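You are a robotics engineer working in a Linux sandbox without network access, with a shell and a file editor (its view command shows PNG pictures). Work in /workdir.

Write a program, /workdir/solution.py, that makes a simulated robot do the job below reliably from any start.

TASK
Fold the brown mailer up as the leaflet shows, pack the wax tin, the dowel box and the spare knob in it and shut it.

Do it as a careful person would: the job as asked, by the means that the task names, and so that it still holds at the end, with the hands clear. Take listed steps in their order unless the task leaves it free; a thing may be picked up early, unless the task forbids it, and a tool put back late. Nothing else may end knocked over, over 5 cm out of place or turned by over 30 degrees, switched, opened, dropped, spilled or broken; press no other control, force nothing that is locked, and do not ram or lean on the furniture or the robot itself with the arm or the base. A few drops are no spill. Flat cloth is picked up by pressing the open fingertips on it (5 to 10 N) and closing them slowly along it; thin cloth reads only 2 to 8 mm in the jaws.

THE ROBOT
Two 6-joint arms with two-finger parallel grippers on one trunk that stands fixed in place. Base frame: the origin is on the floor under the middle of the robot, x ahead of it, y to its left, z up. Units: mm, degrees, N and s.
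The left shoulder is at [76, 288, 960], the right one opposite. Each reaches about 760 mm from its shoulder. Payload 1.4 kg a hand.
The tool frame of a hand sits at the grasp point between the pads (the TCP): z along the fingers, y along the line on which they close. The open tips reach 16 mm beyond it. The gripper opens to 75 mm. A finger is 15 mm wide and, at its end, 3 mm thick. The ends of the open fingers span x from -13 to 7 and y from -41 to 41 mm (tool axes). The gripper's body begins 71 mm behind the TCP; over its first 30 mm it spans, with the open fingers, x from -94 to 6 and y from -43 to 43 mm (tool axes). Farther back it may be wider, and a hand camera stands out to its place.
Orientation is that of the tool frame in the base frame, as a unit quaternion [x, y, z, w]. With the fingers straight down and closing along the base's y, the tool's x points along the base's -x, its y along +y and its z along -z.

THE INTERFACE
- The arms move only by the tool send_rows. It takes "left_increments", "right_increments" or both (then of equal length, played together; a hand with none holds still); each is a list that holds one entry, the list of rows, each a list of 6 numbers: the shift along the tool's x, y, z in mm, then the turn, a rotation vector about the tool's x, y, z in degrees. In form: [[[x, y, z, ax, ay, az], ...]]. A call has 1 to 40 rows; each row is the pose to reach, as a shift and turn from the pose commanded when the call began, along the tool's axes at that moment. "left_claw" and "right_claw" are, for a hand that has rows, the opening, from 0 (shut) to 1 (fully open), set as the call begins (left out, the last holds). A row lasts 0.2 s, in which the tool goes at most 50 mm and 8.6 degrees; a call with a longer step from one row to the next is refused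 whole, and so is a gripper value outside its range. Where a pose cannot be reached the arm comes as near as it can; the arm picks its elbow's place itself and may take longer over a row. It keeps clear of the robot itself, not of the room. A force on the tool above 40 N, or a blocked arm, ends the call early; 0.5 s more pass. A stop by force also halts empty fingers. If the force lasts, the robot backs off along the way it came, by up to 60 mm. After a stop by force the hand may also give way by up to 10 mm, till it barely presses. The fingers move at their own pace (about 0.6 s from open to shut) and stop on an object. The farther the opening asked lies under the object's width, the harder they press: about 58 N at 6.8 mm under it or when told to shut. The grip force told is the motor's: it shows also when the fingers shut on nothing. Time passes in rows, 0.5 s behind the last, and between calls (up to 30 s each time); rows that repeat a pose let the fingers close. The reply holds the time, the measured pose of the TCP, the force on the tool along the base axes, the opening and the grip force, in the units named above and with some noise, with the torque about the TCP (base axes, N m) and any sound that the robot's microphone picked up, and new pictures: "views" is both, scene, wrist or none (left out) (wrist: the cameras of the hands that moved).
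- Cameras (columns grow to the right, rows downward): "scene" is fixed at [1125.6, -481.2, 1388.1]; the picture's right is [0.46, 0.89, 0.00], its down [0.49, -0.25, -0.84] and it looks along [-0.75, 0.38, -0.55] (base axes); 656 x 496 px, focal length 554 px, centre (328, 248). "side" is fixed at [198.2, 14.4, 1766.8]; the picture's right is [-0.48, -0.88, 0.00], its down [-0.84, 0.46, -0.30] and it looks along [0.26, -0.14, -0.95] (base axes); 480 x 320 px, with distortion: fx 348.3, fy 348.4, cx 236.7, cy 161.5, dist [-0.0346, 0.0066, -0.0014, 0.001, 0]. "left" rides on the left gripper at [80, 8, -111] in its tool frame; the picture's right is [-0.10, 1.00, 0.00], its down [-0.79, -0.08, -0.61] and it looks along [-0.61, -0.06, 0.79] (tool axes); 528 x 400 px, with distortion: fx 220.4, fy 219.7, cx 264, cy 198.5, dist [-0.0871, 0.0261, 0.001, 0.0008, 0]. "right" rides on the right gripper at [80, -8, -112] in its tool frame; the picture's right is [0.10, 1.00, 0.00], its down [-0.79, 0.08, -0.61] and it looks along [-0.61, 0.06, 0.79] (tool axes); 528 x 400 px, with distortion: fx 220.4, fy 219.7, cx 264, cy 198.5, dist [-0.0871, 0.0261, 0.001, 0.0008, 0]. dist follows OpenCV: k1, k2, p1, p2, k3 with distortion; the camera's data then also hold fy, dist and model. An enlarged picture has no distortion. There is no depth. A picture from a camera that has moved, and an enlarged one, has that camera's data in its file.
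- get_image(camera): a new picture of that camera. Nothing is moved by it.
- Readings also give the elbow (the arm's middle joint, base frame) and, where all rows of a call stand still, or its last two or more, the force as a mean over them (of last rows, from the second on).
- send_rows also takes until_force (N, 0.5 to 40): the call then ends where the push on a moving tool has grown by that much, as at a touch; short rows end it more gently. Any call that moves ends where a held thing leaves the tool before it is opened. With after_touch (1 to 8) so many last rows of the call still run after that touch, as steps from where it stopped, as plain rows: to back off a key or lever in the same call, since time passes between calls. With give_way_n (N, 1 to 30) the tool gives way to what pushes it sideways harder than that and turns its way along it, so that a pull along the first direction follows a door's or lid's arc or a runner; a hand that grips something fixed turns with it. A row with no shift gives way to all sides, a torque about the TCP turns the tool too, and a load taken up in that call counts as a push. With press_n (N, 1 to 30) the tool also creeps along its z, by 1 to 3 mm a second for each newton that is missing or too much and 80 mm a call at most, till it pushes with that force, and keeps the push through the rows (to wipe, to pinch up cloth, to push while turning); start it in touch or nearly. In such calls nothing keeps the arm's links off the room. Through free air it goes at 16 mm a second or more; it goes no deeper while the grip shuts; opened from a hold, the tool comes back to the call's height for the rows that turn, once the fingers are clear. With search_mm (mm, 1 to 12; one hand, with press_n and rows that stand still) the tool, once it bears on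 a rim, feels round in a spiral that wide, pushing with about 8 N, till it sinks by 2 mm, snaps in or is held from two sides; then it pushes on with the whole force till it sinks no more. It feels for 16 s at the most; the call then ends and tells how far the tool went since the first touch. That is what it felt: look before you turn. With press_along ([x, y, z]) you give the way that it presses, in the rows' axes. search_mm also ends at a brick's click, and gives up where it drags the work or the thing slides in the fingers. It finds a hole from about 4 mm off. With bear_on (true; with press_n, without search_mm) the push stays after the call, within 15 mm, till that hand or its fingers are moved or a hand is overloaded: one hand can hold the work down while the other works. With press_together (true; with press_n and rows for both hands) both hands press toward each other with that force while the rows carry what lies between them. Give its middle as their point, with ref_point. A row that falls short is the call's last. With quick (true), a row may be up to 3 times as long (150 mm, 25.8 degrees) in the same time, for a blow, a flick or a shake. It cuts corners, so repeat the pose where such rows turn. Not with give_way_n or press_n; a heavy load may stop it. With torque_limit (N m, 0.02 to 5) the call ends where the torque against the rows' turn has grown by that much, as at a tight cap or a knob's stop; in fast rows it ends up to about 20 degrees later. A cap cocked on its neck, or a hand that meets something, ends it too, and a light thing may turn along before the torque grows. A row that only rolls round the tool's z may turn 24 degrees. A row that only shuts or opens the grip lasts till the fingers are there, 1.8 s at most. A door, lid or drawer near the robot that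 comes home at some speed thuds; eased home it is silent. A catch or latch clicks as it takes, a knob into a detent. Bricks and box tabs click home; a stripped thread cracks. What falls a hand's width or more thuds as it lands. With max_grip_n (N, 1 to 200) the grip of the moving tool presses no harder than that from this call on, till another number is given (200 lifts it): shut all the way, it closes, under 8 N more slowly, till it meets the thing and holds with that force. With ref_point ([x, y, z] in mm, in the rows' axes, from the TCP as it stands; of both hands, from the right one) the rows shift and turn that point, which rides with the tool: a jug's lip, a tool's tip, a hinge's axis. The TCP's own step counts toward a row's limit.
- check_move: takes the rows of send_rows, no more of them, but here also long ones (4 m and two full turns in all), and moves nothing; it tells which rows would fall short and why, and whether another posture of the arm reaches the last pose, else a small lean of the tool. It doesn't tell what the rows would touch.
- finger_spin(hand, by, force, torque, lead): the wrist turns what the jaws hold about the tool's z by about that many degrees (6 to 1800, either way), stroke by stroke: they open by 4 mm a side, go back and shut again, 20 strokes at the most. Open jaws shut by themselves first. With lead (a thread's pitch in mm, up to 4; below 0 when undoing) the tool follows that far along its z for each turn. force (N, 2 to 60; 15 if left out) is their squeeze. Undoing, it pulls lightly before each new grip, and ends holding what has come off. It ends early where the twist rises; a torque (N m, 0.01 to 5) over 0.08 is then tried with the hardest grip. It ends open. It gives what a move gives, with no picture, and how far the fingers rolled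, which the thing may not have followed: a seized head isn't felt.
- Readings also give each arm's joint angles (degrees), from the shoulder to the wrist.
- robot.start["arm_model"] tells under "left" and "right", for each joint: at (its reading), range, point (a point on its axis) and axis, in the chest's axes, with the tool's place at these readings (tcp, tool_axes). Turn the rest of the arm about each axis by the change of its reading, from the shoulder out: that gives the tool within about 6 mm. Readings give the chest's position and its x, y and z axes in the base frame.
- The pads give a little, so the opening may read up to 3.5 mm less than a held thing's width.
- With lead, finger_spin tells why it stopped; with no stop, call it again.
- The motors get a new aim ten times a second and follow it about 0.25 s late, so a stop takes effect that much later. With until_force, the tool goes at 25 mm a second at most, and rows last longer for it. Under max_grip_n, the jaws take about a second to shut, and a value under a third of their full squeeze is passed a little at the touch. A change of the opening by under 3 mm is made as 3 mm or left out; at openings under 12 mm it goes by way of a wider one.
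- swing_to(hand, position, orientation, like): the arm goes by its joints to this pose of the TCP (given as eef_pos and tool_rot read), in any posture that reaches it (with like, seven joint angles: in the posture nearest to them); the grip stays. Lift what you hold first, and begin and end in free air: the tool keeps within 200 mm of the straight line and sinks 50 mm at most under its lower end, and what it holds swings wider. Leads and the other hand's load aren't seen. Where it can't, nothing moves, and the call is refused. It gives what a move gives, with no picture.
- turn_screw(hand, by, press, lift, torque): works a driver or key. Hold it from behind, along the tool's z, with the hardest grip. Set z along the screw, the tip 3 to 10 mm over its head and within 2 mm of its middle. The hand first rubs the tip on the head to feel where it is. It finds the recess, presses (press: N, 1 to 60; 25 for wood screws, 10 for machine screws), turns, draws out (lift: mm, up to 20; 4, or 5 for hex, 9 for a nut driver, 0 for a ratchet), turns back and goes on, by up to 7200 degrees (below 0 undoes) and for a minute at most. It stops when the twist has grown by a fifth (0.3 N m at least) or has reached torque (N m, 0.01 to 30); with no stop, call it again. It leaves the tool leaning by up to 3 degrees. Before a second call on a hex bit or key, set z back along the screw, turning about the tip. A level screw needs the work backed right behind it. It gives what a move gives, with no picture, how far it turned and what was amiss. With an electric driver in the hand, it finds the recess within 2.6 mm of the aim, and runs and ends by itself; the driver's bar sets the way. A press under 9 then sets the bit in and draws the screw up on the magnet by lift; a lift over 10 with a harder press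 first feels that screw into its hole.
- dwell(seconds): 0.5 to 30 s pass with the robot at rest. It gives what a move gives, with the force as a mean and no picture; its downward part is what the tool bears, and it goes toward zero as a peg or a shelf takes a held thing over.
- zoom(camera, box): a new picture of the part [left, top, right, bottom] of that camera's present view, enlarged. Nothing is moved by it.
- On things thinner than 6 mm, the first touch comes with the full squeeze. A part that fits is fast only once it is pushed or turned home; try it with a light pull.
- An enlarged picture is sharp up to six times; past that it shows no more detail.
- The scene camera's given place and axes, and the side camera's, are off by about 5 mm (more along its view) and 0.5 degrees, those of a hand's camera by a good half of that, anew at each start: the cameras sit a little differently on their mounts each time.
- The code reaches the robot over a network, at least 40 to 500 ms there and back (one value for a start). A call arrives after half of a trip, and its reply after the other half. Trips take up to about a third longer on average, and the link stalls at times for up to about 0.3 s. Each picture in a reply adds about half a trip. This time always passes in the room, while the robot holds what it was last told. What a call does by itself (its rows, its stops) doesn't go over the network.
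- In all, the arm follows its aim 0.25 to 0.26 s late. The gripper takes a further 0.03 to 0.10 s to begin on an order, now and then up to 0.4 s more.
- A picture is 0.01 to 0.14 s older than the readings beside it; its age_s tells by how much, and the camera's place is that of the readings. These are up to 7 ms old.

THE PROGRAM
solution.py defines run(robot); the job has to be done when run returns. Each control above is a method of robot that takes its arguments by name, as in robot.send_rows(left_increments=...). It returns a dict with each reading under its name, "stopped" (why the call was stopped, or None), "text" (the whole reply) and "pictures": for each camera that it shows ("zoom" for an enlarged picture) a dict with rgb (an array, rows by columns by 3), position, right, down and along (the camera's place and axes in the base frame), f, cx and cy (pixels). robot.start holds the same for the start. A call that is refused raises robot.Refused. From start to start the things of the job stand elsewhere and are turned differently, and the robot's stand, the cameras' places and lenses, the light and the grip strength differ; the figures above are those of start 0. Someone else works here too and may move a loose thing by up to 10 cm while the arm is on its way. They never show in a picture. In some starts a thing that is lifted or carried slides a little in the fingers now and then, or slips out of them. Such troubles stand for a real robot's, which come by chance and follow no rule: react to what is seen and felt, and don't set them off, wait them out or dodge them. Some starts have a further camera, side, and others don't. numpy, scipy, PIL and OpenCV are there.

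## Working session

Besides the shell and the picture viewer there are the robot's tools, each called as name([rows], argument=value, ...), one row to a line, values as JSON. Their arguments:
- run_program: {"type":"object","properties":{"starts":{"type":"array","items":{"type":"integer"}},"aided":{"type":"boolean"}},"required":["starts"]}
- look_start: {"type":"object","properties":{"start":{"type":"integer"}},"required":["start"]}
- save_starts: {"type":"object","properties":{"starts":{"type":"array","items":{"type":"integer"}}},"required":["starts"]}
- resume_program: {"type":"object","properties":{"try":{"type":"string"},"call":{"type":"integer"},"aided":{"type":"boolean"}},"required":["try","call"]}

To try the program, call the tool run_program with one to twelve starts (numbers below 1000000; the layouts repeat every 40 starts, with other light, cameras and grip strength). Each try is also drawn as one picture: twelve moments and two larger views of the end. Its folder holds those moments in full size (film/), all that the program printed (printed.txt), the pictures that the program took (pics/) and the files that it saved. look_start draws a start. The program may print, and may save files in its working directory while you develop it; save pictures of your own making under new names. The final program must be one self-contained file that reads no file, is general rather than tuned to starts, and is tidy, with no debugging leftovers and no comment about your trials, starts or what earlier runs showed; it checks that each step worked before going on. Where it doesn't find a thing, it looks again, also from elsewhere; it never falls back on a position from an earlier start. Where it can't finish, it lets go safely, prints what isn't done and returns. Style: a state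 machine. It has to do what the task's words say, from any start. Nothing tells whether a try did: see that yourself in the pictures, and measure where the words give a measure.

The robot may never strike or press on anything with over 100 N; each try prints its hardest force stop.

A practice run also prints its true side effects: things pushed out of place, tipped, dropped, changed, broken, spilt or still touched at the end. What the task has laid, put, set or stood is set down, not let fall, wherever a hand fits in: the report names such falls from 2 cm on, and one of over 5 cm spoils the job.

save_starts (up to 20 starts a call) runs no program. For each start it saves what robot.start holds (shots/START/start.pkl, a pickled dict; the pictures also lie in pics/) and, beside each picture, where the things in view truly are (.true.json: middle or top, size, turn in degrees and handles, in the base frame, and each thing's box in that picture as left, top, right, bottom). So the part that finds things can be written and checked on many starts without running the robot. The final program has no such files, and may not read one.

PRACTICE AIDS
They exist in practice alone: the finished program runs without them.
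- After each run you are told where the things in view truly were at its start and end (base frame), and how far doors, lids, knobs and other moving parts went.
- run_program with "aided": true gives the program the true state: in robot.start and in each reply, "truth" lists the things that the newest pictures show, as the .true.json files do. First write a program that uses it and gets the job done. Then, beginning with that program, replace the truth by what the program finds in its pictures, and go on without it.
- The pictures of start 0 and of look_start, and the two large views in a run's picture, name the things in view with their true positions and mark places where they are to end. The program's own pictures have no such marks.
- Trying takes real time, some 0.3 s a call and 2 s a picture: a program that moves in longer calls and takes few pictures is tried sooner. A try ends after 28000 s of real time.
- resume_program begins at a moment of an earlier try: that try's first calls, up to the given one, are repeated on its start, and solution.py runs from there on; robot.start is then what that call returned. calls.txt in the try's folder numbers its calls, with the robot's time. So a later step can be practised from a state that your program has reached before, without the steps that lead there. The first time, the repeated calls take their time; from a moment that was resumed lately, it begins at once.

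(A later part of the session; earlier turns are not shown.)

```bash
cd /workdir; ls; wc -l src/*.py dev/*.py
```

```text
dev
pics
runs
shots
solution.py
src
start0
  294 src/10_rig.py
  390 src/30_steps.py
   78 dev/aid.py
   55 dev/cl.py
   17 dev/exp.py
   72 dev/flat.py
   14 dev/geo.py
   24 dev/kin.py
  115 dev/lib0.py
   93 dev/lib1.py
   11 dev/m1.py
   11 dev/m2.py
    7 dev/m3.py
    7 dev/m4.py
   13 dev/m5.py
   11 dev/m6.py
    5 dev/m7.py
    9 dev/m8.py
    6 dev/m9.py
   22 dev/mk.py
  187 dev/mock.py
   13 dev/mont.py
   24 dev/ortho.py
   30 dev/ov.py
   17 dev/ov2.py
    8 dev/st.py
   12 dev/survey.py
   14 dev/t1.py
   21 dev/t2.py
   11 dev/t3.py
   14 dev/t4.py
   25 dev/t5.py
   19 dev/t6.py
   32 dev/t7.py
    5 dev/t8.py
    8 dev/t9.py
 1694 total
```

```bash
cd /workdir; cat src/10_rig.py
```

```text
"""Folds a roll-end mailer from its flat blank, packs three things in it and shuts it.

Lengths are in mm, angles in degrees and forces in N. The mailer's own frame has its
origin under the middle of the base, y toward the lid and z up.
"""
from collections import namedtuple

import cv2
import numpy as np
from scipy.spatial.transform import Rotation

X, Y, Z = np.eye(3)
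RAD = np.pi / 180
LEFT, RIGHT = HANDS = ('left', 'right')
OTHER = {LEFT: RIGHT, RIGHT: LEFT}
OUTWARD = {LEFT: 1, RIGHT: -1}


class Trouble(Exception):
    """A step did not come out as it should."""


# ------------------------------------------------------------------ geometry

def vec(*parts):
    return np.array(parts, float)


def unit(v):
    return np.asarray(v, float) / np.linalg.norm(v)


def sin(degrees):
    return np.sin(degrees * RAD)


def cos(degrees):
    return np.cos(degrees * RAD)


def wrap(degrees):
    return (degrees + 180) % 360 - 180


def skew(v):
    return np.array([[0, -v[2], v[1]], [v[2], 0, -v[0]], [-v[1], v[0], 0]], float)


def spin(rotation_vector):
    """The matrix of a rotation vector given in degrees."""
    return cv2.Rodrigues(np.asarray(rotation_vector, float) * RAD)[0]


def turn_of(matrix):
    return Rotation.from_matrix(matrix).as_rotvec(degrees=True)


def upright(camera):
    """The hand with its fingers down and its camera toward that bearing."""
    return spin(camera * Z) @ np.diag([1., -1, -1])


def blend(a, b, share):
    return a[0] + (b[0] - a[0]) * share, a[1] @ spin(turn_of(a[1].T @ b[1]) * share)


class Place:
    """A frame that lies on the table."""

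    def __init__(self, x, y, yaw, z=740.):
        self.origin, self.yaw, self.axes = vec(x, y, z), yaw, spin(yaw * Z)

    def at(self, x, y, z=0.):
        return self.origin + self.axes @ vec(x, y, z)

    def along(self, x, y, z=0.):
        return self.axes @ vec(x, y, z)

    def local(self, points):
        return (points - self.origin) @ self.axes

    def hand(self, lean_x, lean_y, camera):
        """A hand that leans toward x, then toward y, with its camera toward that bearing."""
        return self.axes @ spin(-lean_y * X) @ spin(lean_x * Y) @ upright(camera)


# ------------------------------------------------------------------ the arms

TIP = vec(0, 0, 16)
OPEN = 75.
JOINTS = [0, 1, 3, 4, 5, 6]
STIFFNESS = vec(450, 400, 400, 11, 11, 11)  # N m per radian
ERRORS = 24  # joint zeros, arm mount, sag by joint, camera mount; six of each

# Where a point of the hand is to be, and the force that the hand is to meet there.
Aim = namedtuple('Aim', 'at axes force point', defaults=(np.zeros(3), TIP))


class Arm:
    """One arm's kinematics, and how far the real arm lies from what its motors read."""

    def __init__(self, model, chest):
        self.home = vec(*model['at'])[JOINTS] * RAD
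        self.limits = np.array(model['range'])[JOINTS] * RAD
        self.pivots = np.array(model['point'])[JOINTS] + chest
        self.shafts = np.array([unit(model['axis'][k]) for k in JOINTS])
        self.skews = [skew(shaft) for shaft in self.shafts]
        self.tcp = vec(*model['tcp']) + chest
        self.tool = Rotation.from_matrix(np.array(model['tool_axes']).T).as_matrix()
        self.errors = np.zeros(ERRORS)

    def forward(self, q):
        axes, shift = np.eye(3), np.zeros(3)
        pivots, shafts = np.zeros((2, 6, 3))
        for k, (angle, cross) in enumerate(zip(q - self.home, self.skews)):
            pivots[k], shafts[k] = axes @ self.pivots[k] + shift, axes @ self.shafts[k]
            axes = axes + axes @ (np.sin(angle) * cross + (1 - np.cos(angle)) * cross @ cross)
            shift = pivots[k] - axes @ self.pivots[k]
        tcp = axes @ self.tcp + shift
        return tcp, axes @ self.tool, np.vstack([np.cross(shafts, tcp - pivots).T, shafts.T]), pivots

    def inverse(self, tcp, axes, q=None):
        """The joint angles for a pose, and the degrees that are left to the nearest limit."""
        if q is None:
            wrist = tcp + axes @ vec(-44, 0, -166) - self.pivots[0]
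            bearing = np.arctan2(wrist[1], wrist[0]) / RAD
            roll = wrap(np.arctan2(axes[1, 0], axes[0, 0]) / RAD - bearing - 180)
            q = vec(bearing * self.shafts[0, 2], 30, 90, 55, 90, roll * self.shafts[5, 2]) * RAD
        for _ in range(40):
            now, now_axes, jacobian, _ = self.forward(q)
            miss = np.r_[tcp - now, 200 * RAD * turn_of(axes @ now_axes.T)]
            if np.abs(miss).max() < .02:
                return q, min((q - self.limits[:, 0]).min(), (self.limits[:, 1] - q).min()) / RAD
            jacobian[3:] *= 200
            change = np.linalg.solve(jacobian.T @ jacobian + 4 * np.eye(6), jacobian.T @ miss)
            q = q + change * min(1, .5 / np.abs(change).max())
        return q, -99.

    def sensitivity(self, q):
        """How the TCP shifts and turns with each of the arm's own errors."""
        tcp, axes, jacobian, pivots = self.forward(q)
        joints = np.vstack([jacobian[:3] * RAD, jacobian[3:]])
        mount = np.eye(6)
        mount[:3, 3:] = -skew(tcp - self.pivots[0]) * RAD
        weight = tcp + axes @ vec(-30, 0, -110)
        load = (jacobian[3:].T * np.cross(weight - pivots, -Z)).sum(1) / 100
        return np.hstack([joints, mount, joints * load])

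    def error(self, q):
        error = self.sensitivity(q) @ self.errors[:18]
        return error[:3], spin(error[3:])

    def command(self, tcp, axes, force, moment, q):
        """The pose to ask for, so that the hand truly comes to this one against that load."""
        q, _ = self.inverse(tcp, axes, q)
        shift, twist = self.error(q)
        tcp, axes = tcp - shift, twist.T @ axes
        q, margin = self.inverse(tcp, axes, q)
        if margin < 0:
            raise Trouble(f'a hand cannot reach {tcp.round()}')
        if force.any():
            give = self.forward(q)[2].T @ np.r_[force, moment] / 1000 / STIFFNESS
            tcp, axes = self.forward(q - give)[:2]
        return tcp, axes, q


class Rig:
    """The robot, moved and read in true poses."""

    def __init__(self, robot):
        self.robot, self.reading = robot, robot.start
        chest = vec(*robot.start['chest position'])
        self.arms = {hand: Arm(robot.start['arm_model'][hand], chest) for hand in HANDS}
        self.sent, self.goal = {}, {}
        for hand in HANDS:
            self.settle(hand)

    def call(self, control, **arguments):
        reply = getattr(self.robot, control)(**arguments)
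        if 'left_eef_pos' in reply:
            self.reading = reply
        return reply

    def joints(self, hand):
        return vec(*self.reading[hand + '_joint angles'])[JOINTS] * RAD

    def width(self, hand):
        return self.reading[hand + '_gripper_width']

    def force(self, hand):
        return vec(*self.reading[hand + '_force'])

    def read_pose(self, hand):
        return (vec(*self.reading[hand + '_eef_pos']),
                Rotation.from_quat(self.reading[hand + '_tool_rot']).as_matrix())

    def pose(self, hand):
        tcp, axes = self.read_pose(hand)
        shift, twist = self.arms[hand].error(self.joints(hand))
        return tcp + shift, twist @ axes

    def here(self, hand, point=TIP):
        tcp, axes = self.pose(hand)
        return Aim(tcp + axes @ point, axes, point=point)

    def settle(self, hand):
        """Takes the measured pose as the commanded one, as the robot does after a stop."""
        self.sent[hand], self.goal[hand] = self.read_pose(hand), self.here(hand)

    def reaches(self, hand, aims):
        """The least margin to a joint's limit over these aims."""
        q, least = None, 180
        for aim in aims:
            q, margin = self.arms[hand].inverse(aim.at - aim.axes @ aim.point, aim.axes, q)
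            least = min(least, margin)
        return least

    def swing(self, hand, aim, width=None):
        """Goes to the aim through free air, by the joints."""
        arm, none = self.arms[hand], np.zeros(3)
        tcp, axes, q = arm.command(aim.at - aim.axes @ aim.point, aim.axes, none, none, None)
        start, q0 = self.here(hand, aim.point).at, self.joints(hand)
        way = []
        for share in np.linspace(0, 1, 11)[1:]:
            way.append(Aim(start + (aim.at - start) * share, arm.forward(q0 + (q - q0) * share)[1], point=aim.point))
        self.go(hand, *way[:-1], aim, width=width, step=45, turn=8)

    def move(self, ways, widths={}, step=30, turn=6, hold=0, **options):
        """Leads each hand through its aims, both in step, and sets the jaws as it begins."""
        legs = max(map(len, ways.values()))
        ways = {hand: [self.goal[hand]] + way + way[-1:] * (legs - len(way)) for hand, way in ways.items()}
        rows = {hand: [self.sent[hand]] for hand in ways}
        q = {hand: self.joints(hand) for hand in ways}
        for leg in range(legs):
            ends, count = {}, 1
            for hand, way in ways.items():
                a, b = way[leg:leg + 2]
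                start = a.at + a.axes @ (b.point - a.point)
                ends[hand] = (start, a.axes), (b.at, b.axes)
                count = max(count, np.linalg.norm(b.at - start) / step,
                            np.linalg.norm(turn_of(a.axes.T @ b.axes)) / turn)
            for share in np.linspace(0, 1, int(np.ceil(count)) + 1)[1:]:
                poses = {}
                for hand, way in ways.items():
                    a, b = way[leg:leg + 2]
                    at, axes = blend(*ends[hand], share)
                    force, lever = a.force + (b.force - a.force) * share, axes @ b.point
                    *poses[hand], q[hand] = self.arms[hand].command(
                        at - lever, axes, force, np.cross(lever, force), q[hand])
                self.append_rows(rows, poses)
        for hand, way in ways.items():
            self.goal[hand] = way[-1]
            rows[hand] = rows[hand][1:] + rows[hand][-1:] * hold
        options.update({hand + '_claw': float(np.clip(width / OPEN, 0, 1)) for hand, width in widths.items()})
        self.play(rows, options)

    @staticmethod
    def append_rows(rows, poses):
        """Adds a pose for each hand, in as many rows as the longest step takes."""
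        last = {hand: rows[hand][-1] for hand in poses}
        count = max(max(np.linalg.norm(pose[0] - last[hand][0]) / 48,
                        np.linalg.norm(turn_of(last[hand][1].T @ pose[1])) / 8.3) for hand, pose in poses.items())
        for share in np.linspace(0, 1, int(count) + 2)[1:]:
            for hand, pose in poses.items():
                rows[hand].append(blend(last[hand], pose, share))

    def play(self, rows, options):
        for first in range(0, max(map(len, rows.values())), 40):
            for hand, poses in rows.items():
                tcp, axes = self.sent[hand]
                options[hand + '_increments'] = [[np.r_[(at - tcp) @ axes, turn_of(axes.T @ to)].tolist()
                                                  for at, to in poses[first:first + 40]]]
                self.sent[hand] = poses[first:first + 40][-1]
            reply = self.call('send_rows', **options)
            short = not reply['stopped'] and ('out of reach' in reply['text'] or 'passed its limit' in reply['text'])
            if short or reply['stopped']:
                for hand in rows:
                    self.settle(hand)
                raise Trouble('a move fell short' if short else f'a move was stopped ({reply["stopped"]})')

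    def go(self, hand, *aims, width=None, **options):
        self.move({hand: list(aims) or [self.goal[hand]]}, {} if width is None else {hand: width}, **options)

    def grip(self, hand, width, force=200, hold=3):
        self.go(hand, width=width, hold=hold, max_grip_n=force)

    def dwell(self, seconds):
        self.call('dwell', seconds=seconds)

    def shift(self, hand, by, **options):
        self.go(hand, self.goal[hand]._replace(at=self.goal[hand].at + by, force=np.zeros(3)), **options)

    def park(self, hand):
        self.swing(hand, Aim(vec(260, 470 * OUTWARD[hand], 930), upright(180)))
```

```bash
cd /workdir; cat src/30_steps.py
```

```text
# ------------------------------------------------------------------ folding

PRY_X = 30  # where along the front wall the first fold is made
HUB = (0, 46)  # the middle of the flat blank
SPOTS = [(side * x, y) for side in (1, -1) for x, y in (
    (180, 28), (180, -28), (124, 0), (115, 80), (115, -80), (55, -82), (60, 82), (105, 178), (45, 242), (60, 150),
    (60, 0))]
SETTING = 8  # seconds for which a crease is held, to take its set
HOLD_X, HOLD_LEAN = 56, 20  # where the helping hand holds the front wall, and how it leans
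GRIP_DEPTH = 28  # how far from its crease the fingertips hold the front wall


def side_of(box, hand):
    """The sign of the mailer's x on this hand's side of the robot."""
    return 1 if box.axes[1, 0] * OUTWARD[hand] > 0 else -1


def bearing(side, degrees):
    """A bearing that is given for the mailer's +x side, mirrored to this side."""
    return degrees if side > 0 else 180 - degrees


def on_front(box, x, angle, side, lean=0, crease=(-56, .8), force=np.zeros(3), depth=GRIP_DEPTH):
    """The hand in the plane of the front wall, when that stands at this angle."""
    return Aim(box.at(x, crease[0] - depth * cos(angle), crease[1] + depth * sin(angle)),
               box.hand(side * lean, angle - 90, bearing(side, 0)), force)


def back_off(rig, hand, by, width=None):
    """Draws the fingers back along their own line."""
    rig.shift(hand, -by * rig.goal[hand].axes[:, 2], width=width)


def take_front(rig, hand, box, x, angle, lean=0):
    """Pinches the front wall from above, sets it upright and tells how high it is held."""
    side = side_of(box, hand)
    for slant in (angle, (angle + 90) / 2, 90):
        astride = on_front(box, x, angle, side, lean, depth=GRIP_DEPTH + 2)
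        astride = astride._replace(axes=on_front(box, x, slant, side, lean).axes)
        above = astride._replace(at=astride.at - 65 * astride.axes[:, 2])
        if rig.reaches(hand, [above, astride]) > 6 and (above.at - 180 * above.axes[:, 2])[0] > 190:
            break
    rig.swing(hand, above._replace(at=above.at + 15 * Z), 55)
    rig.go(hand, above, astride)
    rig.grip(hand, 0)
    rig.go(hand, on_front(box, x, 90, side, lean), on_front(box, x, 90, side, lean, force=8 * Z), hold=1)
    depth = box.local(rig.here(hand).at)[2] - .8
    rig.goal[hand] = on_front(box, x, 90, side, lean, depth=depth)
    return depth


def let_go(rig, hand, width=25):
    rig.go(hand, rig.goal[hand]._replace(force=np.zeros(3)), width=width, hold=2)
    back_off(rig, hand, 60)


def press_down(rig, hand, at, axes, width, force=14):
    rig.swing(hand, Aim(at + 90 * Z, axes), width)
    rig.go(hand, Aim(at + 8 * Z, axes), Aim(at, axes), Aim(at, axes, force * Z))


def lift_off(rig, hand, height=90):
    rig.go(hand, rig.goal[hand]._replace(force=np.zeros(3)),
           rig.goal[hand]._replace(at=rig.goal[hand].at + height * Z, force=np.zeros(3)))


def drag(rig, places, spots, press=10):
    """Slides the flat blank through these places under a fingertip of each hand."""
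    ways = {}
    for hand, spot in spots.items():
        points = [place.at(*spot, 1.6) for place in places]
        axes = upright(125 * OUTWARD[hand])
        steps = np.diff(points, axis=0)
        ways[hand] = [Aim(point, axes, press * (Z - .55 * step / max(np.linalg.norm(step), 2)))
                      for point, step in zip(points[1:], steps)] + [Aim(points[-1], axes, press * Z)]
        press_down(rig, hand, points[0], axes, 0, press)
    rig.move(ways, step=15)
    rig.move({hand: [way[-1]._replace(force=np.zeros(3)), Aim(way[-1].at + 90 * Z, way[-1].axes)]
              for hand, way in ways.items()})
    for hand in HANDS:
        rig.park(hand)


def plan_drag(rig, box, goal, edge):
    """The longest slide toward the goal for which both hands find a spot on the blank."""
    turn = wrap(goal.yaw - box.yaw)
    for share in (1, .7, .5, .35, .2):
        swept = turn * share
        if abs(swept) > 70:
            continue
        hub = goal.at(*HUB)
        if abs(turn) > 30:
            hub[0] = min(hub[0], edge + 110)
        first = box.at(*HUB)
        places = between(box, placed(HUB, first + (hub - first) * min(1, 1.5 * share), box.yaw + 1.1 * swept), HUB)
        tracks = np.array([[place.at(*spot) for place in places[::max(1, len(places) // 3)] + places[-1:]]
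                           for spot in SPOTS])
        free = {hand: [k for k, track in enumerate(tracks) if track[:, 0].min() > max(edge + 18, 205)
                       and (track[:, 1] * OUTWARD[hand]).min() > -160
                       and rig.reaches(hand, [Aim(at, upright(125 * OUTWARD[hand])) for at in track]) > 12]
                for hand in HANDS}
        pairs = [(np.linalg.norm(tracks[a, 0] - tracks[b, 0]), a, b) for a in free[LEFT] for b in free[RIGHT]
                 if (tracks[a, :, 1] - tracks[b, :, 1]).min() > 150]
        if pairs and max(pairs)[0] > 250:
            return places, {LEFT: SPOTS[max(pairs)[1]], RIGHT: SPOTS[max(pairs)[2]]}
    raise Trouble('the hands find no hold on the blank')


def between(start, end, spot=(0, 0)):
    """Places from start to end, over which that spot of the mailer goes straight."""
    turn, first, last = wrap(end.yaw - start.yaw), start.at(*spot), end.at(*spot)
    count = 2 + int(max(abs(turn) / 6, np.linalg.norm(last - first) / 15))
    return [placed(spot, first + (last - first) * share, start.yaw + turn * share)
            for share in np.linspace(0, 1, count)]


def placed(spot, at, yaw):
    """The place that has this spot of the mailer at that point."""
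    return Place(*(at[:2] - (spin(yaw * Z) @ vec(*spot, 0))[:2]), yaw)


def pry_front(rig, hand, box):
    """Clamps the flat front wall between its crease and its edge and levers the edge up."""
    side = side_of(box, hand)
    tilted = lambda lean: box.hand(0, lean, bearing(side, 0))
    press_down(rig, hand, box.at(side * PRY_X, -74, .8), tilted(-2), OPEN, 24)
    rig.grip(hand, 0, force=14, hold=5)
    inner = vec(0, -side * rig.width(hand) / 2, 16)
    pivot = rig.here(hand, inner).at * vec(1, 1, 0) + box.at(0, 0, 1.6) * Z
    for lean in (0, 10, 17, 24, 31, 40):
        rig.go(hand, Aim(pivot, tilted(lean), 28 * Z, inner), turn=4)
        if rig.width(hand) < 40:
            break
    rig.go(hand, Aim(pivot + 12 * Z, tilted(lean), point=inner), width=OPEN)
    rig.go(hand, Aim(box.at(side * PRY_X, -80, 60), tilted(0)))


def push_front_up(rig, hand, box):
    """One finger holds the base down while the other pushes the half raised wall over."""
    side = side_of(box, hand)
    tilted = lambda lean: box.hand(0, lean, bearing(side, 0))
    press_down(rig, hand, box.at(side * PRY_X, -74, .8), tilted(0), OPEN, 21)
    rig.grip(hand, 0, force=7, hold=5)
    inner = vec(0, -side * rig.width(hand) / 2, 16)
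    pivot = rig.here(hand, inner).at * vec(1, 1, 0) + box.at(0, 0, 1.6) * Z
    rig.go(hand, *[Aim(pivot, tilted(lean), 24 * Z, inner) for lean in (2, 25)], turn=4)
    rig.go(hand, Aim(pivot, tilted(38), 24 * Z, inner), max_grip_n=16, width=0, turn=4, hold=4)
    tip = rig.here(hand).at
    rig.go(hand, Aim(tip + 3 * Z, tilted(38)), Aim(tip + 3 * Z, tilted(0)))
    rig.go(hand, Aim(tip + box.along(0, -6, 20), tilted(0)), width=45)
    lift_off(rig, hand, 50)


def fold_back(rig, hand, box, depth):
    """Tips the base, by the held front wall, over the back wall and down again."""
    side, helper = side_of(box, hand), OTHER[hand]

    def tipped(base, wall, press=0., spring=0., away=0.):
        crease = 56 - away - 112 * cos(min(base, 130)), .8 + 112 * sin(base)
        return on_front(box, side * PRY_X, wall, side, crease=crease, depth=depth,
                        force=box.axes @ spin(-base * X) @ vec(0, -press, -spring))

    press_down(rig, helper, box.at(-side * 72, 94, 1.6), box.hand(-side * 38, 25, bearing(-side, 0)), 0, 14)
    rig.go(hand, tipped(15, 90, 0, 1), tipped(30, 90, 0, 1), tipped(45, 90, 1, 2), tipped(60, 90, 3, 2),
           tipped(75, 90, 5, 2), tipped(90, 93, 8, 2), tipped(103, 100, 10, 2))
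    for _ in range(2):
        depth -= (rig.here(hand).at - rig.goal[hand].at) @ rig.goal[hand].axes[:, 2]
        rig.go(hand, tipped(107, 102, 11, 2))
    pin = rig.goal[helper]._replace(force=np.zeros(3))
    rig.go(helper, *[pin._replace(at=pin.at + box.along(-side * out, back, up))
                     for out, back, up in ((0, 0, 0), (10, 5, 20), (130, 30, 60), (250, 30, 120))])
    rig.park(helper)
    rig.go(hand, tipped(117, 112, 10, 2), tipped(127, 120, 6, 2), tipped(138, 125, 4, 2), tipped(150, 128, 2, 2))
    rig.dwell(SETTING)
    rig.go(hand, *[tipped(base, wall, away=away) for base, wall, away in (
        (135, 125, 0), (120, 120, 10), (105, 112, 25), (90, 105, 45), (70, 105, 45), (50, 105, 45), (35, 105, 30),
        (18, 105, 12), (0, 110, 0), (0, 90, 0))])


def carry(rig, hand, box, to):
    """Slides the mailer by the held front wall to another place."""
    aim = rig.goal[hand]
    at, axes = box.local(aim.at), box.axes.T @ aim.axes
    rig.go(hand, *[Aim(place.at(*at), place.axes @ axes) for place in between(box, to)[1:]])
    return to


def pin_side(rig, hand, box):
    """Holds the flat side panel on this hand's side down."""
    side = side_of(box, hand)
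    press_down(rig, hand, box.at(side * 168, -3, 1.6), box.hand(side * 35, 0, bearing(side, 0)), OPEN, 18)


def crease_front(rig, hand, box, angle):
    """Pushes the front wall well over, so that it springs back to upright."""
    side = side_of(box, hand)

    def outside(wall, gap=4, reach=42):
        return Aim(box.at(0, -56 - reach * cos(wall) - gap * sin(wall), reach * sin(wall) - gap * cos(wall)),
                   box.hand(side * 18, np.interp(wall, (50, 110), (-28, -5)), bearing(side, 0)))

    way = [outside(wall)._replace(force=np.interp(wall, (80, 150), (0, 5)) * box.along(0, -1, .8))
           for wall in np.linspace(angle, 150, 10)]
    before = way[0]._replace(at=way[0].at + box.along(0, -32))
    rig.swing(hand, before._replace(at=before.at + 70 * Z), 0)
    rig.go(hand, before, *way)
    rig.dwell(SETTING)
    rig.go(hand, outside(130), outside(110), outside(90), outside(75), outside(75)._replace(at=outside(75).at + 70 * Z))


def raise_lid(rig, hand, box, angle):
    """Pushes the lid forward by its wing, so that the back wall settles upright."""
    side = side_of(box, hand)
    behind = lambda lid, x=104: Aim(box.at(side * x, 60 + 128 * cos(lid), 128 * sin(lid)),
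                                    box.hand(side * 50, 0, bearing(side, -90)))
    rig.swing(hand, behind(angle - 14, 190), 0)
    rig.go(hand, *[behind(lid) for lid in np.linspace(angle - 14, 108, 5)])
    rig.go(hand, behind(90), behind(75), behind(75, 190))


def fold_ear(rig, hand, box, end, wall):
    """Hooks a finger behind the ear at this end (+1 is the back) and pushes it well round.

    At the back the jaws stand open, which keeps the hand's body in front of the lid's wing.
    """
    side = side_of(box, hand)
    width, forward = (60, 10) if end > 0 else (0, 0)

    def behind(angle, reach=39, gap=3, height=23):
        crease = 56 + height * cos(wall) / sin(wall)
        at = box.at(side * (93.4 + reach * cos(angle) + gap * sin(angle)),
                    end * (crease - reach * sin(angle) + gap * cos(angle)), height)
        axes = box.hand(side * np.interp(angle, (20, 90), (48, 43)), -forward, bearing(side, 0))
        return Aim(at, axes, point=vec(0, -side * width / 2, 16))

    hook = behind(0, 37, 15)
    beside = hook._replace(at=hook.at + box.along(side * 40, 0, 5))
    rig.swing(hand, beside._replace(at=beside.at + box.along(side * 10, -end * 10, 45)), width)
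    rig.go(hand, beside, hook, *[behind(angle) for angle in np.linspace(10, 152, 10)])
    rig.dwell(SETTING)
    rig.go(hand, *[behind(angle) for angle in (125, 105, 85, 65)],
           behind(65)._replace(at=behind(65).at + box.along(side * 60, 0, 30)))


def hold_front(rig, hand, box, angle):
    """Takes the front wall near this hand's end of it, out of the other hand's way."""
    return take_front(rig, hand, box, side_of(box, hand) * HOLD_X, angle, HOLD_LEAN)


def holding(box, hand, depth, angle):
    side = side_of(box, hand)
    return on_front(box, side * HOLD_X, angle, side, HOLD_LEAN, depth=depth)


def roll_side(rig, hand, box, depth):
    """Raises the side panel on this hand's side, rolls it over the ears and pinches it home."""
    side, helper = side_of(box, hand), OTHER[hand]
    level = holding(box, helper, depth, 90)
    edge, roll = box.at(-side * 95.7, 0), spin(box.along(0, -side * 24))
    rig.go(helper, level, Aim(edge + roll @ (level.at - edge), roll @ level.axes))

    def inner_tip(x, z, outward, forward, gap=30):
        return Aim(box.at(side * x, -5, z), box.hand(side * outward, -forward, bearing(side, -90)),
                   point=vec(0, side * gap / 2, 16))

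    rig.swing(hand, inner_tip(235, 110, 62, 0, 0), 0)
    rig.go(hand, inner_tip(225, 50, 65, 0, 0), inner_tip(152, 44, 65, 0, 0))
    rig.move({hand: [inner_tip(134, 42, 60, 0, 0)], helper: [level]})
    rig.go(helper, level._replace(force=10 * Z))
    rig.go(hand, inner_tip(122, 48, 50, 5, 0), inner_tip(112, 56, 40, 15, 0))
    rig.go(hand, inner_tip(108, 64, 35, 18), inner_tip(101, 76, 30, 22), width=30)
    rig.go(hand, inner_tip(87, 78, 27, 25), inner_tip(76, 70, 25, 25), inner_tip(71, 57, 22, 25), step=12)
    rig.go(hand, inner_tip(70, 42, 10, 25), step=12)
    rig.go(hand, inner_tip(71, 24, 0, 25), step=12)
    rig.go(hand, inner_tip(93, 23, 0, 25, 0), width=0, step=4, hold=3, max_grip_n=200)
    for grip, height in ((12, 18), (8, 14), (5, 10)):
        rig.go(hand, inner_tip(93, height, 0, 25, 0)._replace(force=12 * Z), width=0, step=2, hold=3, max_grip_n=grip)
        if 'click' in rig.reading['text']:
            break
    rig.go(hand, inner_tip(93, height, 0, 25, 0), width=25, hold=2, max_grip_n=200)
    back_off(rig, hand, 70)


# ------------------------------------------------------------------ packing

TIN, DOWELS, KNOB = 'wax tin', 'dowel box', 'spare knob'
ACROSS = {TIN: 52, DOWELS: 38, KNOB: 34}  # the width by which each thing is gripped
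BERTHS = {KNOB: (-2, -22, 20), TIN: (-36, 13, 35), DOWELS: (43, -2, 29)}  # x, y and the hand's lean


def leaning(camera, lean):
    """The hand leaned toward its camera, with its jaws level."""
    return spin(camera * Z) @ spin(lean * Y) @ upright(0)


def pick_up(rig, hand, name, at, camera, lean):
    grasp = Aim(vec(*at[:2], 746), leaning(camera, lean))
    rig.swing(hand, grasp._replace(at=grasp.at + 80 * Z), OPEN)
    rig.go(hand, grasp)
    rig.grip(hand, 0, 14, hold=5)
    rig.shift(hand, 75 * Z)


def set_down(rig, hand, name, at, camera, lean):
    rest = Aim(at + 5 * Z, leaning(camera, lean))
    rig.swing(hand, rest._replace(at=rest.at + 75 * Z))
    rig.go(hand, rest._replace(at=rest.at + 8 * Z), rest)
    rig.grip(hand, ACROSS[name] + 8, hold=2)
    rig.shift(hand, 75 * Z)


# ------------------------------------------------------------------ shutting

def on_lid(box, angle, x, along, inward=0., back=88):
    """A point beside the lid, which is that far on its way from upright to shut."""
    return box.at(x, 56 + 54.1 * cos(back) - along * sin(angle) - inward * cos(angle),
                  .8 + 54.1 * sin(back) + along * cos(angle) - inward * sin(angle))


def crease_tuck(rig, hand, box, lid):
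    """Pinches the tuck flap and turns it forward."""
    side = side_of(box, hand)

    def on_tuck(tilt, lean, press=0., reach=26, x=35):
        return Aim(on_lid(box, tilt, side * x, 109.5) + box.along(0, -reach * sin(lean), reach * cos(lean)),
                   box.axes @ spin(lean * X) @ spin(side * 25 * Y) @ upright(bearing(side, 0)), press * Z)

    rig.swing(hand, on_tuck(lid, lid + 15, reach=45, x=150), 60)
    rig.go(hand, on_tuck(lid, lid + 5, reach=35, x=100), on_tuck(lid, lid))
    rig.grip(hand, 0, 30, hold=5)
    rig.go(hand, *[on_tuck(lid - lean / 16, lean, 3) for lean in np.linspace(15, 82, 7)])
    rig.dwell(SETTING)
    rig.go(hand, *[on_tuck(lid, lean, 2) for lean in (70, 52)])
    let_go(rig, hand, 30)


def lower_lid(rig, box, lid):
    """Each hand turns a wing in and draws the lid down by it, till the wings stand inside the walls."""

    def on_wing(hand, angle, tilt, heading, width=0, gap=0., push=0., reach=28):
        side = side_of(box, hand)
        at = on_lid(box, tilt, side * (87.4 + reach * cos(angle) + gap * sin(angle)), 70,
                    reach * sin(angle) - gap * cos(angle))
        axes = box.axes @ spin((min(tilt, 25) if width else tilt) * X) @ spin(-side * heading * Z) @ spin(side * 54 * Y) @ upright(bearing(side, 0))
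        return Aim(at, axes, box.along(side * push, 0), vec(0, -side * width / 2, 16))

    def both(*stages, **options):
        rig.move({hand: [on_wing(hand, *stage) for stage in stages] for hand in HANDS}, **options)

    for hand in HANDS:
        rig.swing(hand, on_wing(hand, 0, lid, 0, reach=95), 60)
    both((0, lid, 0))
    both((0, lid, 0), widths=dict.fromkeys(HANDS, 0), hold=5, max_grip_n=20)
    both(*[(0, tilt, 0) for tilt in np.linspace(10, 52, 5)])
    rig.dwell(SETTING)
    both(*[(0, tilt, 0) for tilt in np.linspace(42, 14, 4)], *[(angle, 14, angle) for angle in (15, 30, 45, 58)])
    both((60, 14, 55, 24, 1, 1), (70, 14, 35, 24, 2, 1.5), (85, 14, 15, 24, 4, 2), (102, 16, 5, 24, 4, 2.5),
         widths=dict.fromkeys(HANDS, 24), max_grip_n=200, step=10)
    for tilt in np.linspace(25, 52, 4): both((102, tilt, 5, 24, 4, 2.5), step=12)
    both((90, 52, 5, 24, 70))


def tuck_in(rig, hand, box, lid, tuck):
    """One hand turns the tuck flap in behind the front wall while the other holds the mailer."""
    side, helper = side_of(box, hand), OTHER[hand]

    def on_tuck(tilt, angle, gap=3., push=0., reach=33):
        at = on_lid(box, tilt, 0, 109.5 + reach * cos(angle) + gap * sin(angle), reach * sin(angle) - gap * cos(angle))
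        return Aim(at, box.hand(side * 25, -35, bearing(side, 0)), push * box.along(0, cos(tilt + angle), sin(tilt + angle)))

    def on_top(tilt, along=15, gap=2., press=0., x=25):
        return Aim(on_lid(box, tilt, -side * x, along, -gap), box.hand(-side * 25, 10, bearing(-side, -30)),
                   press * box.along(0, cos(tilt) / 2, 1))

    rig.swing(helper, on_top(lid, gap=30, x=180), 0)
    rig.go(helper, on_top(lid, gap=30), on_top(lid, gap=8), on_top(lid, press=6))
    first = on_tuck(lid, tuck, 30)
    rig.swing(hand, first._replace(at=first.at + box.along(side * 170, -30)), 0)
    rig.go(hand, first._replace(at=first.at + box.along(0, -30)), first, on_tuck(lid, tuck, 12), on_tuck(lid, tuck))
    way = (50, 70, 1.5), (50, 85, 2.5), (50, 100, 3.5), (52, 113, 5), (58, 113, 5), (65, 113, 5), (72, 113, 5)
    rig.move({hand: [on_tuck(tilt, angle, push=push) for tilt, angle, push in way[:4]],
              helper: [on_top(tilt, press=8) for tilt, _, _ in way[:4]]}, step=8, hold=1)
    rig.move({hand: [on_tuck(tilt, angle, push=push) for tilt, angle, push in way[4:]],
              helper: [on_top(tilt, press=10) for tilt, _, _ in way[4:]]}, step=8, hold=1)
    rig.go(hand, on_tuck(72, 100, 15))
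    back_off(rig, hand, 70)
    rig.go(helper, on_top(75, gap=20), on_top(75, 92, 25), on_top(75, 92), on_top(90, 92, press=4), on_top(90, 92, press=15), step=15, hold=3)
    lift_off(rig, helper)
```

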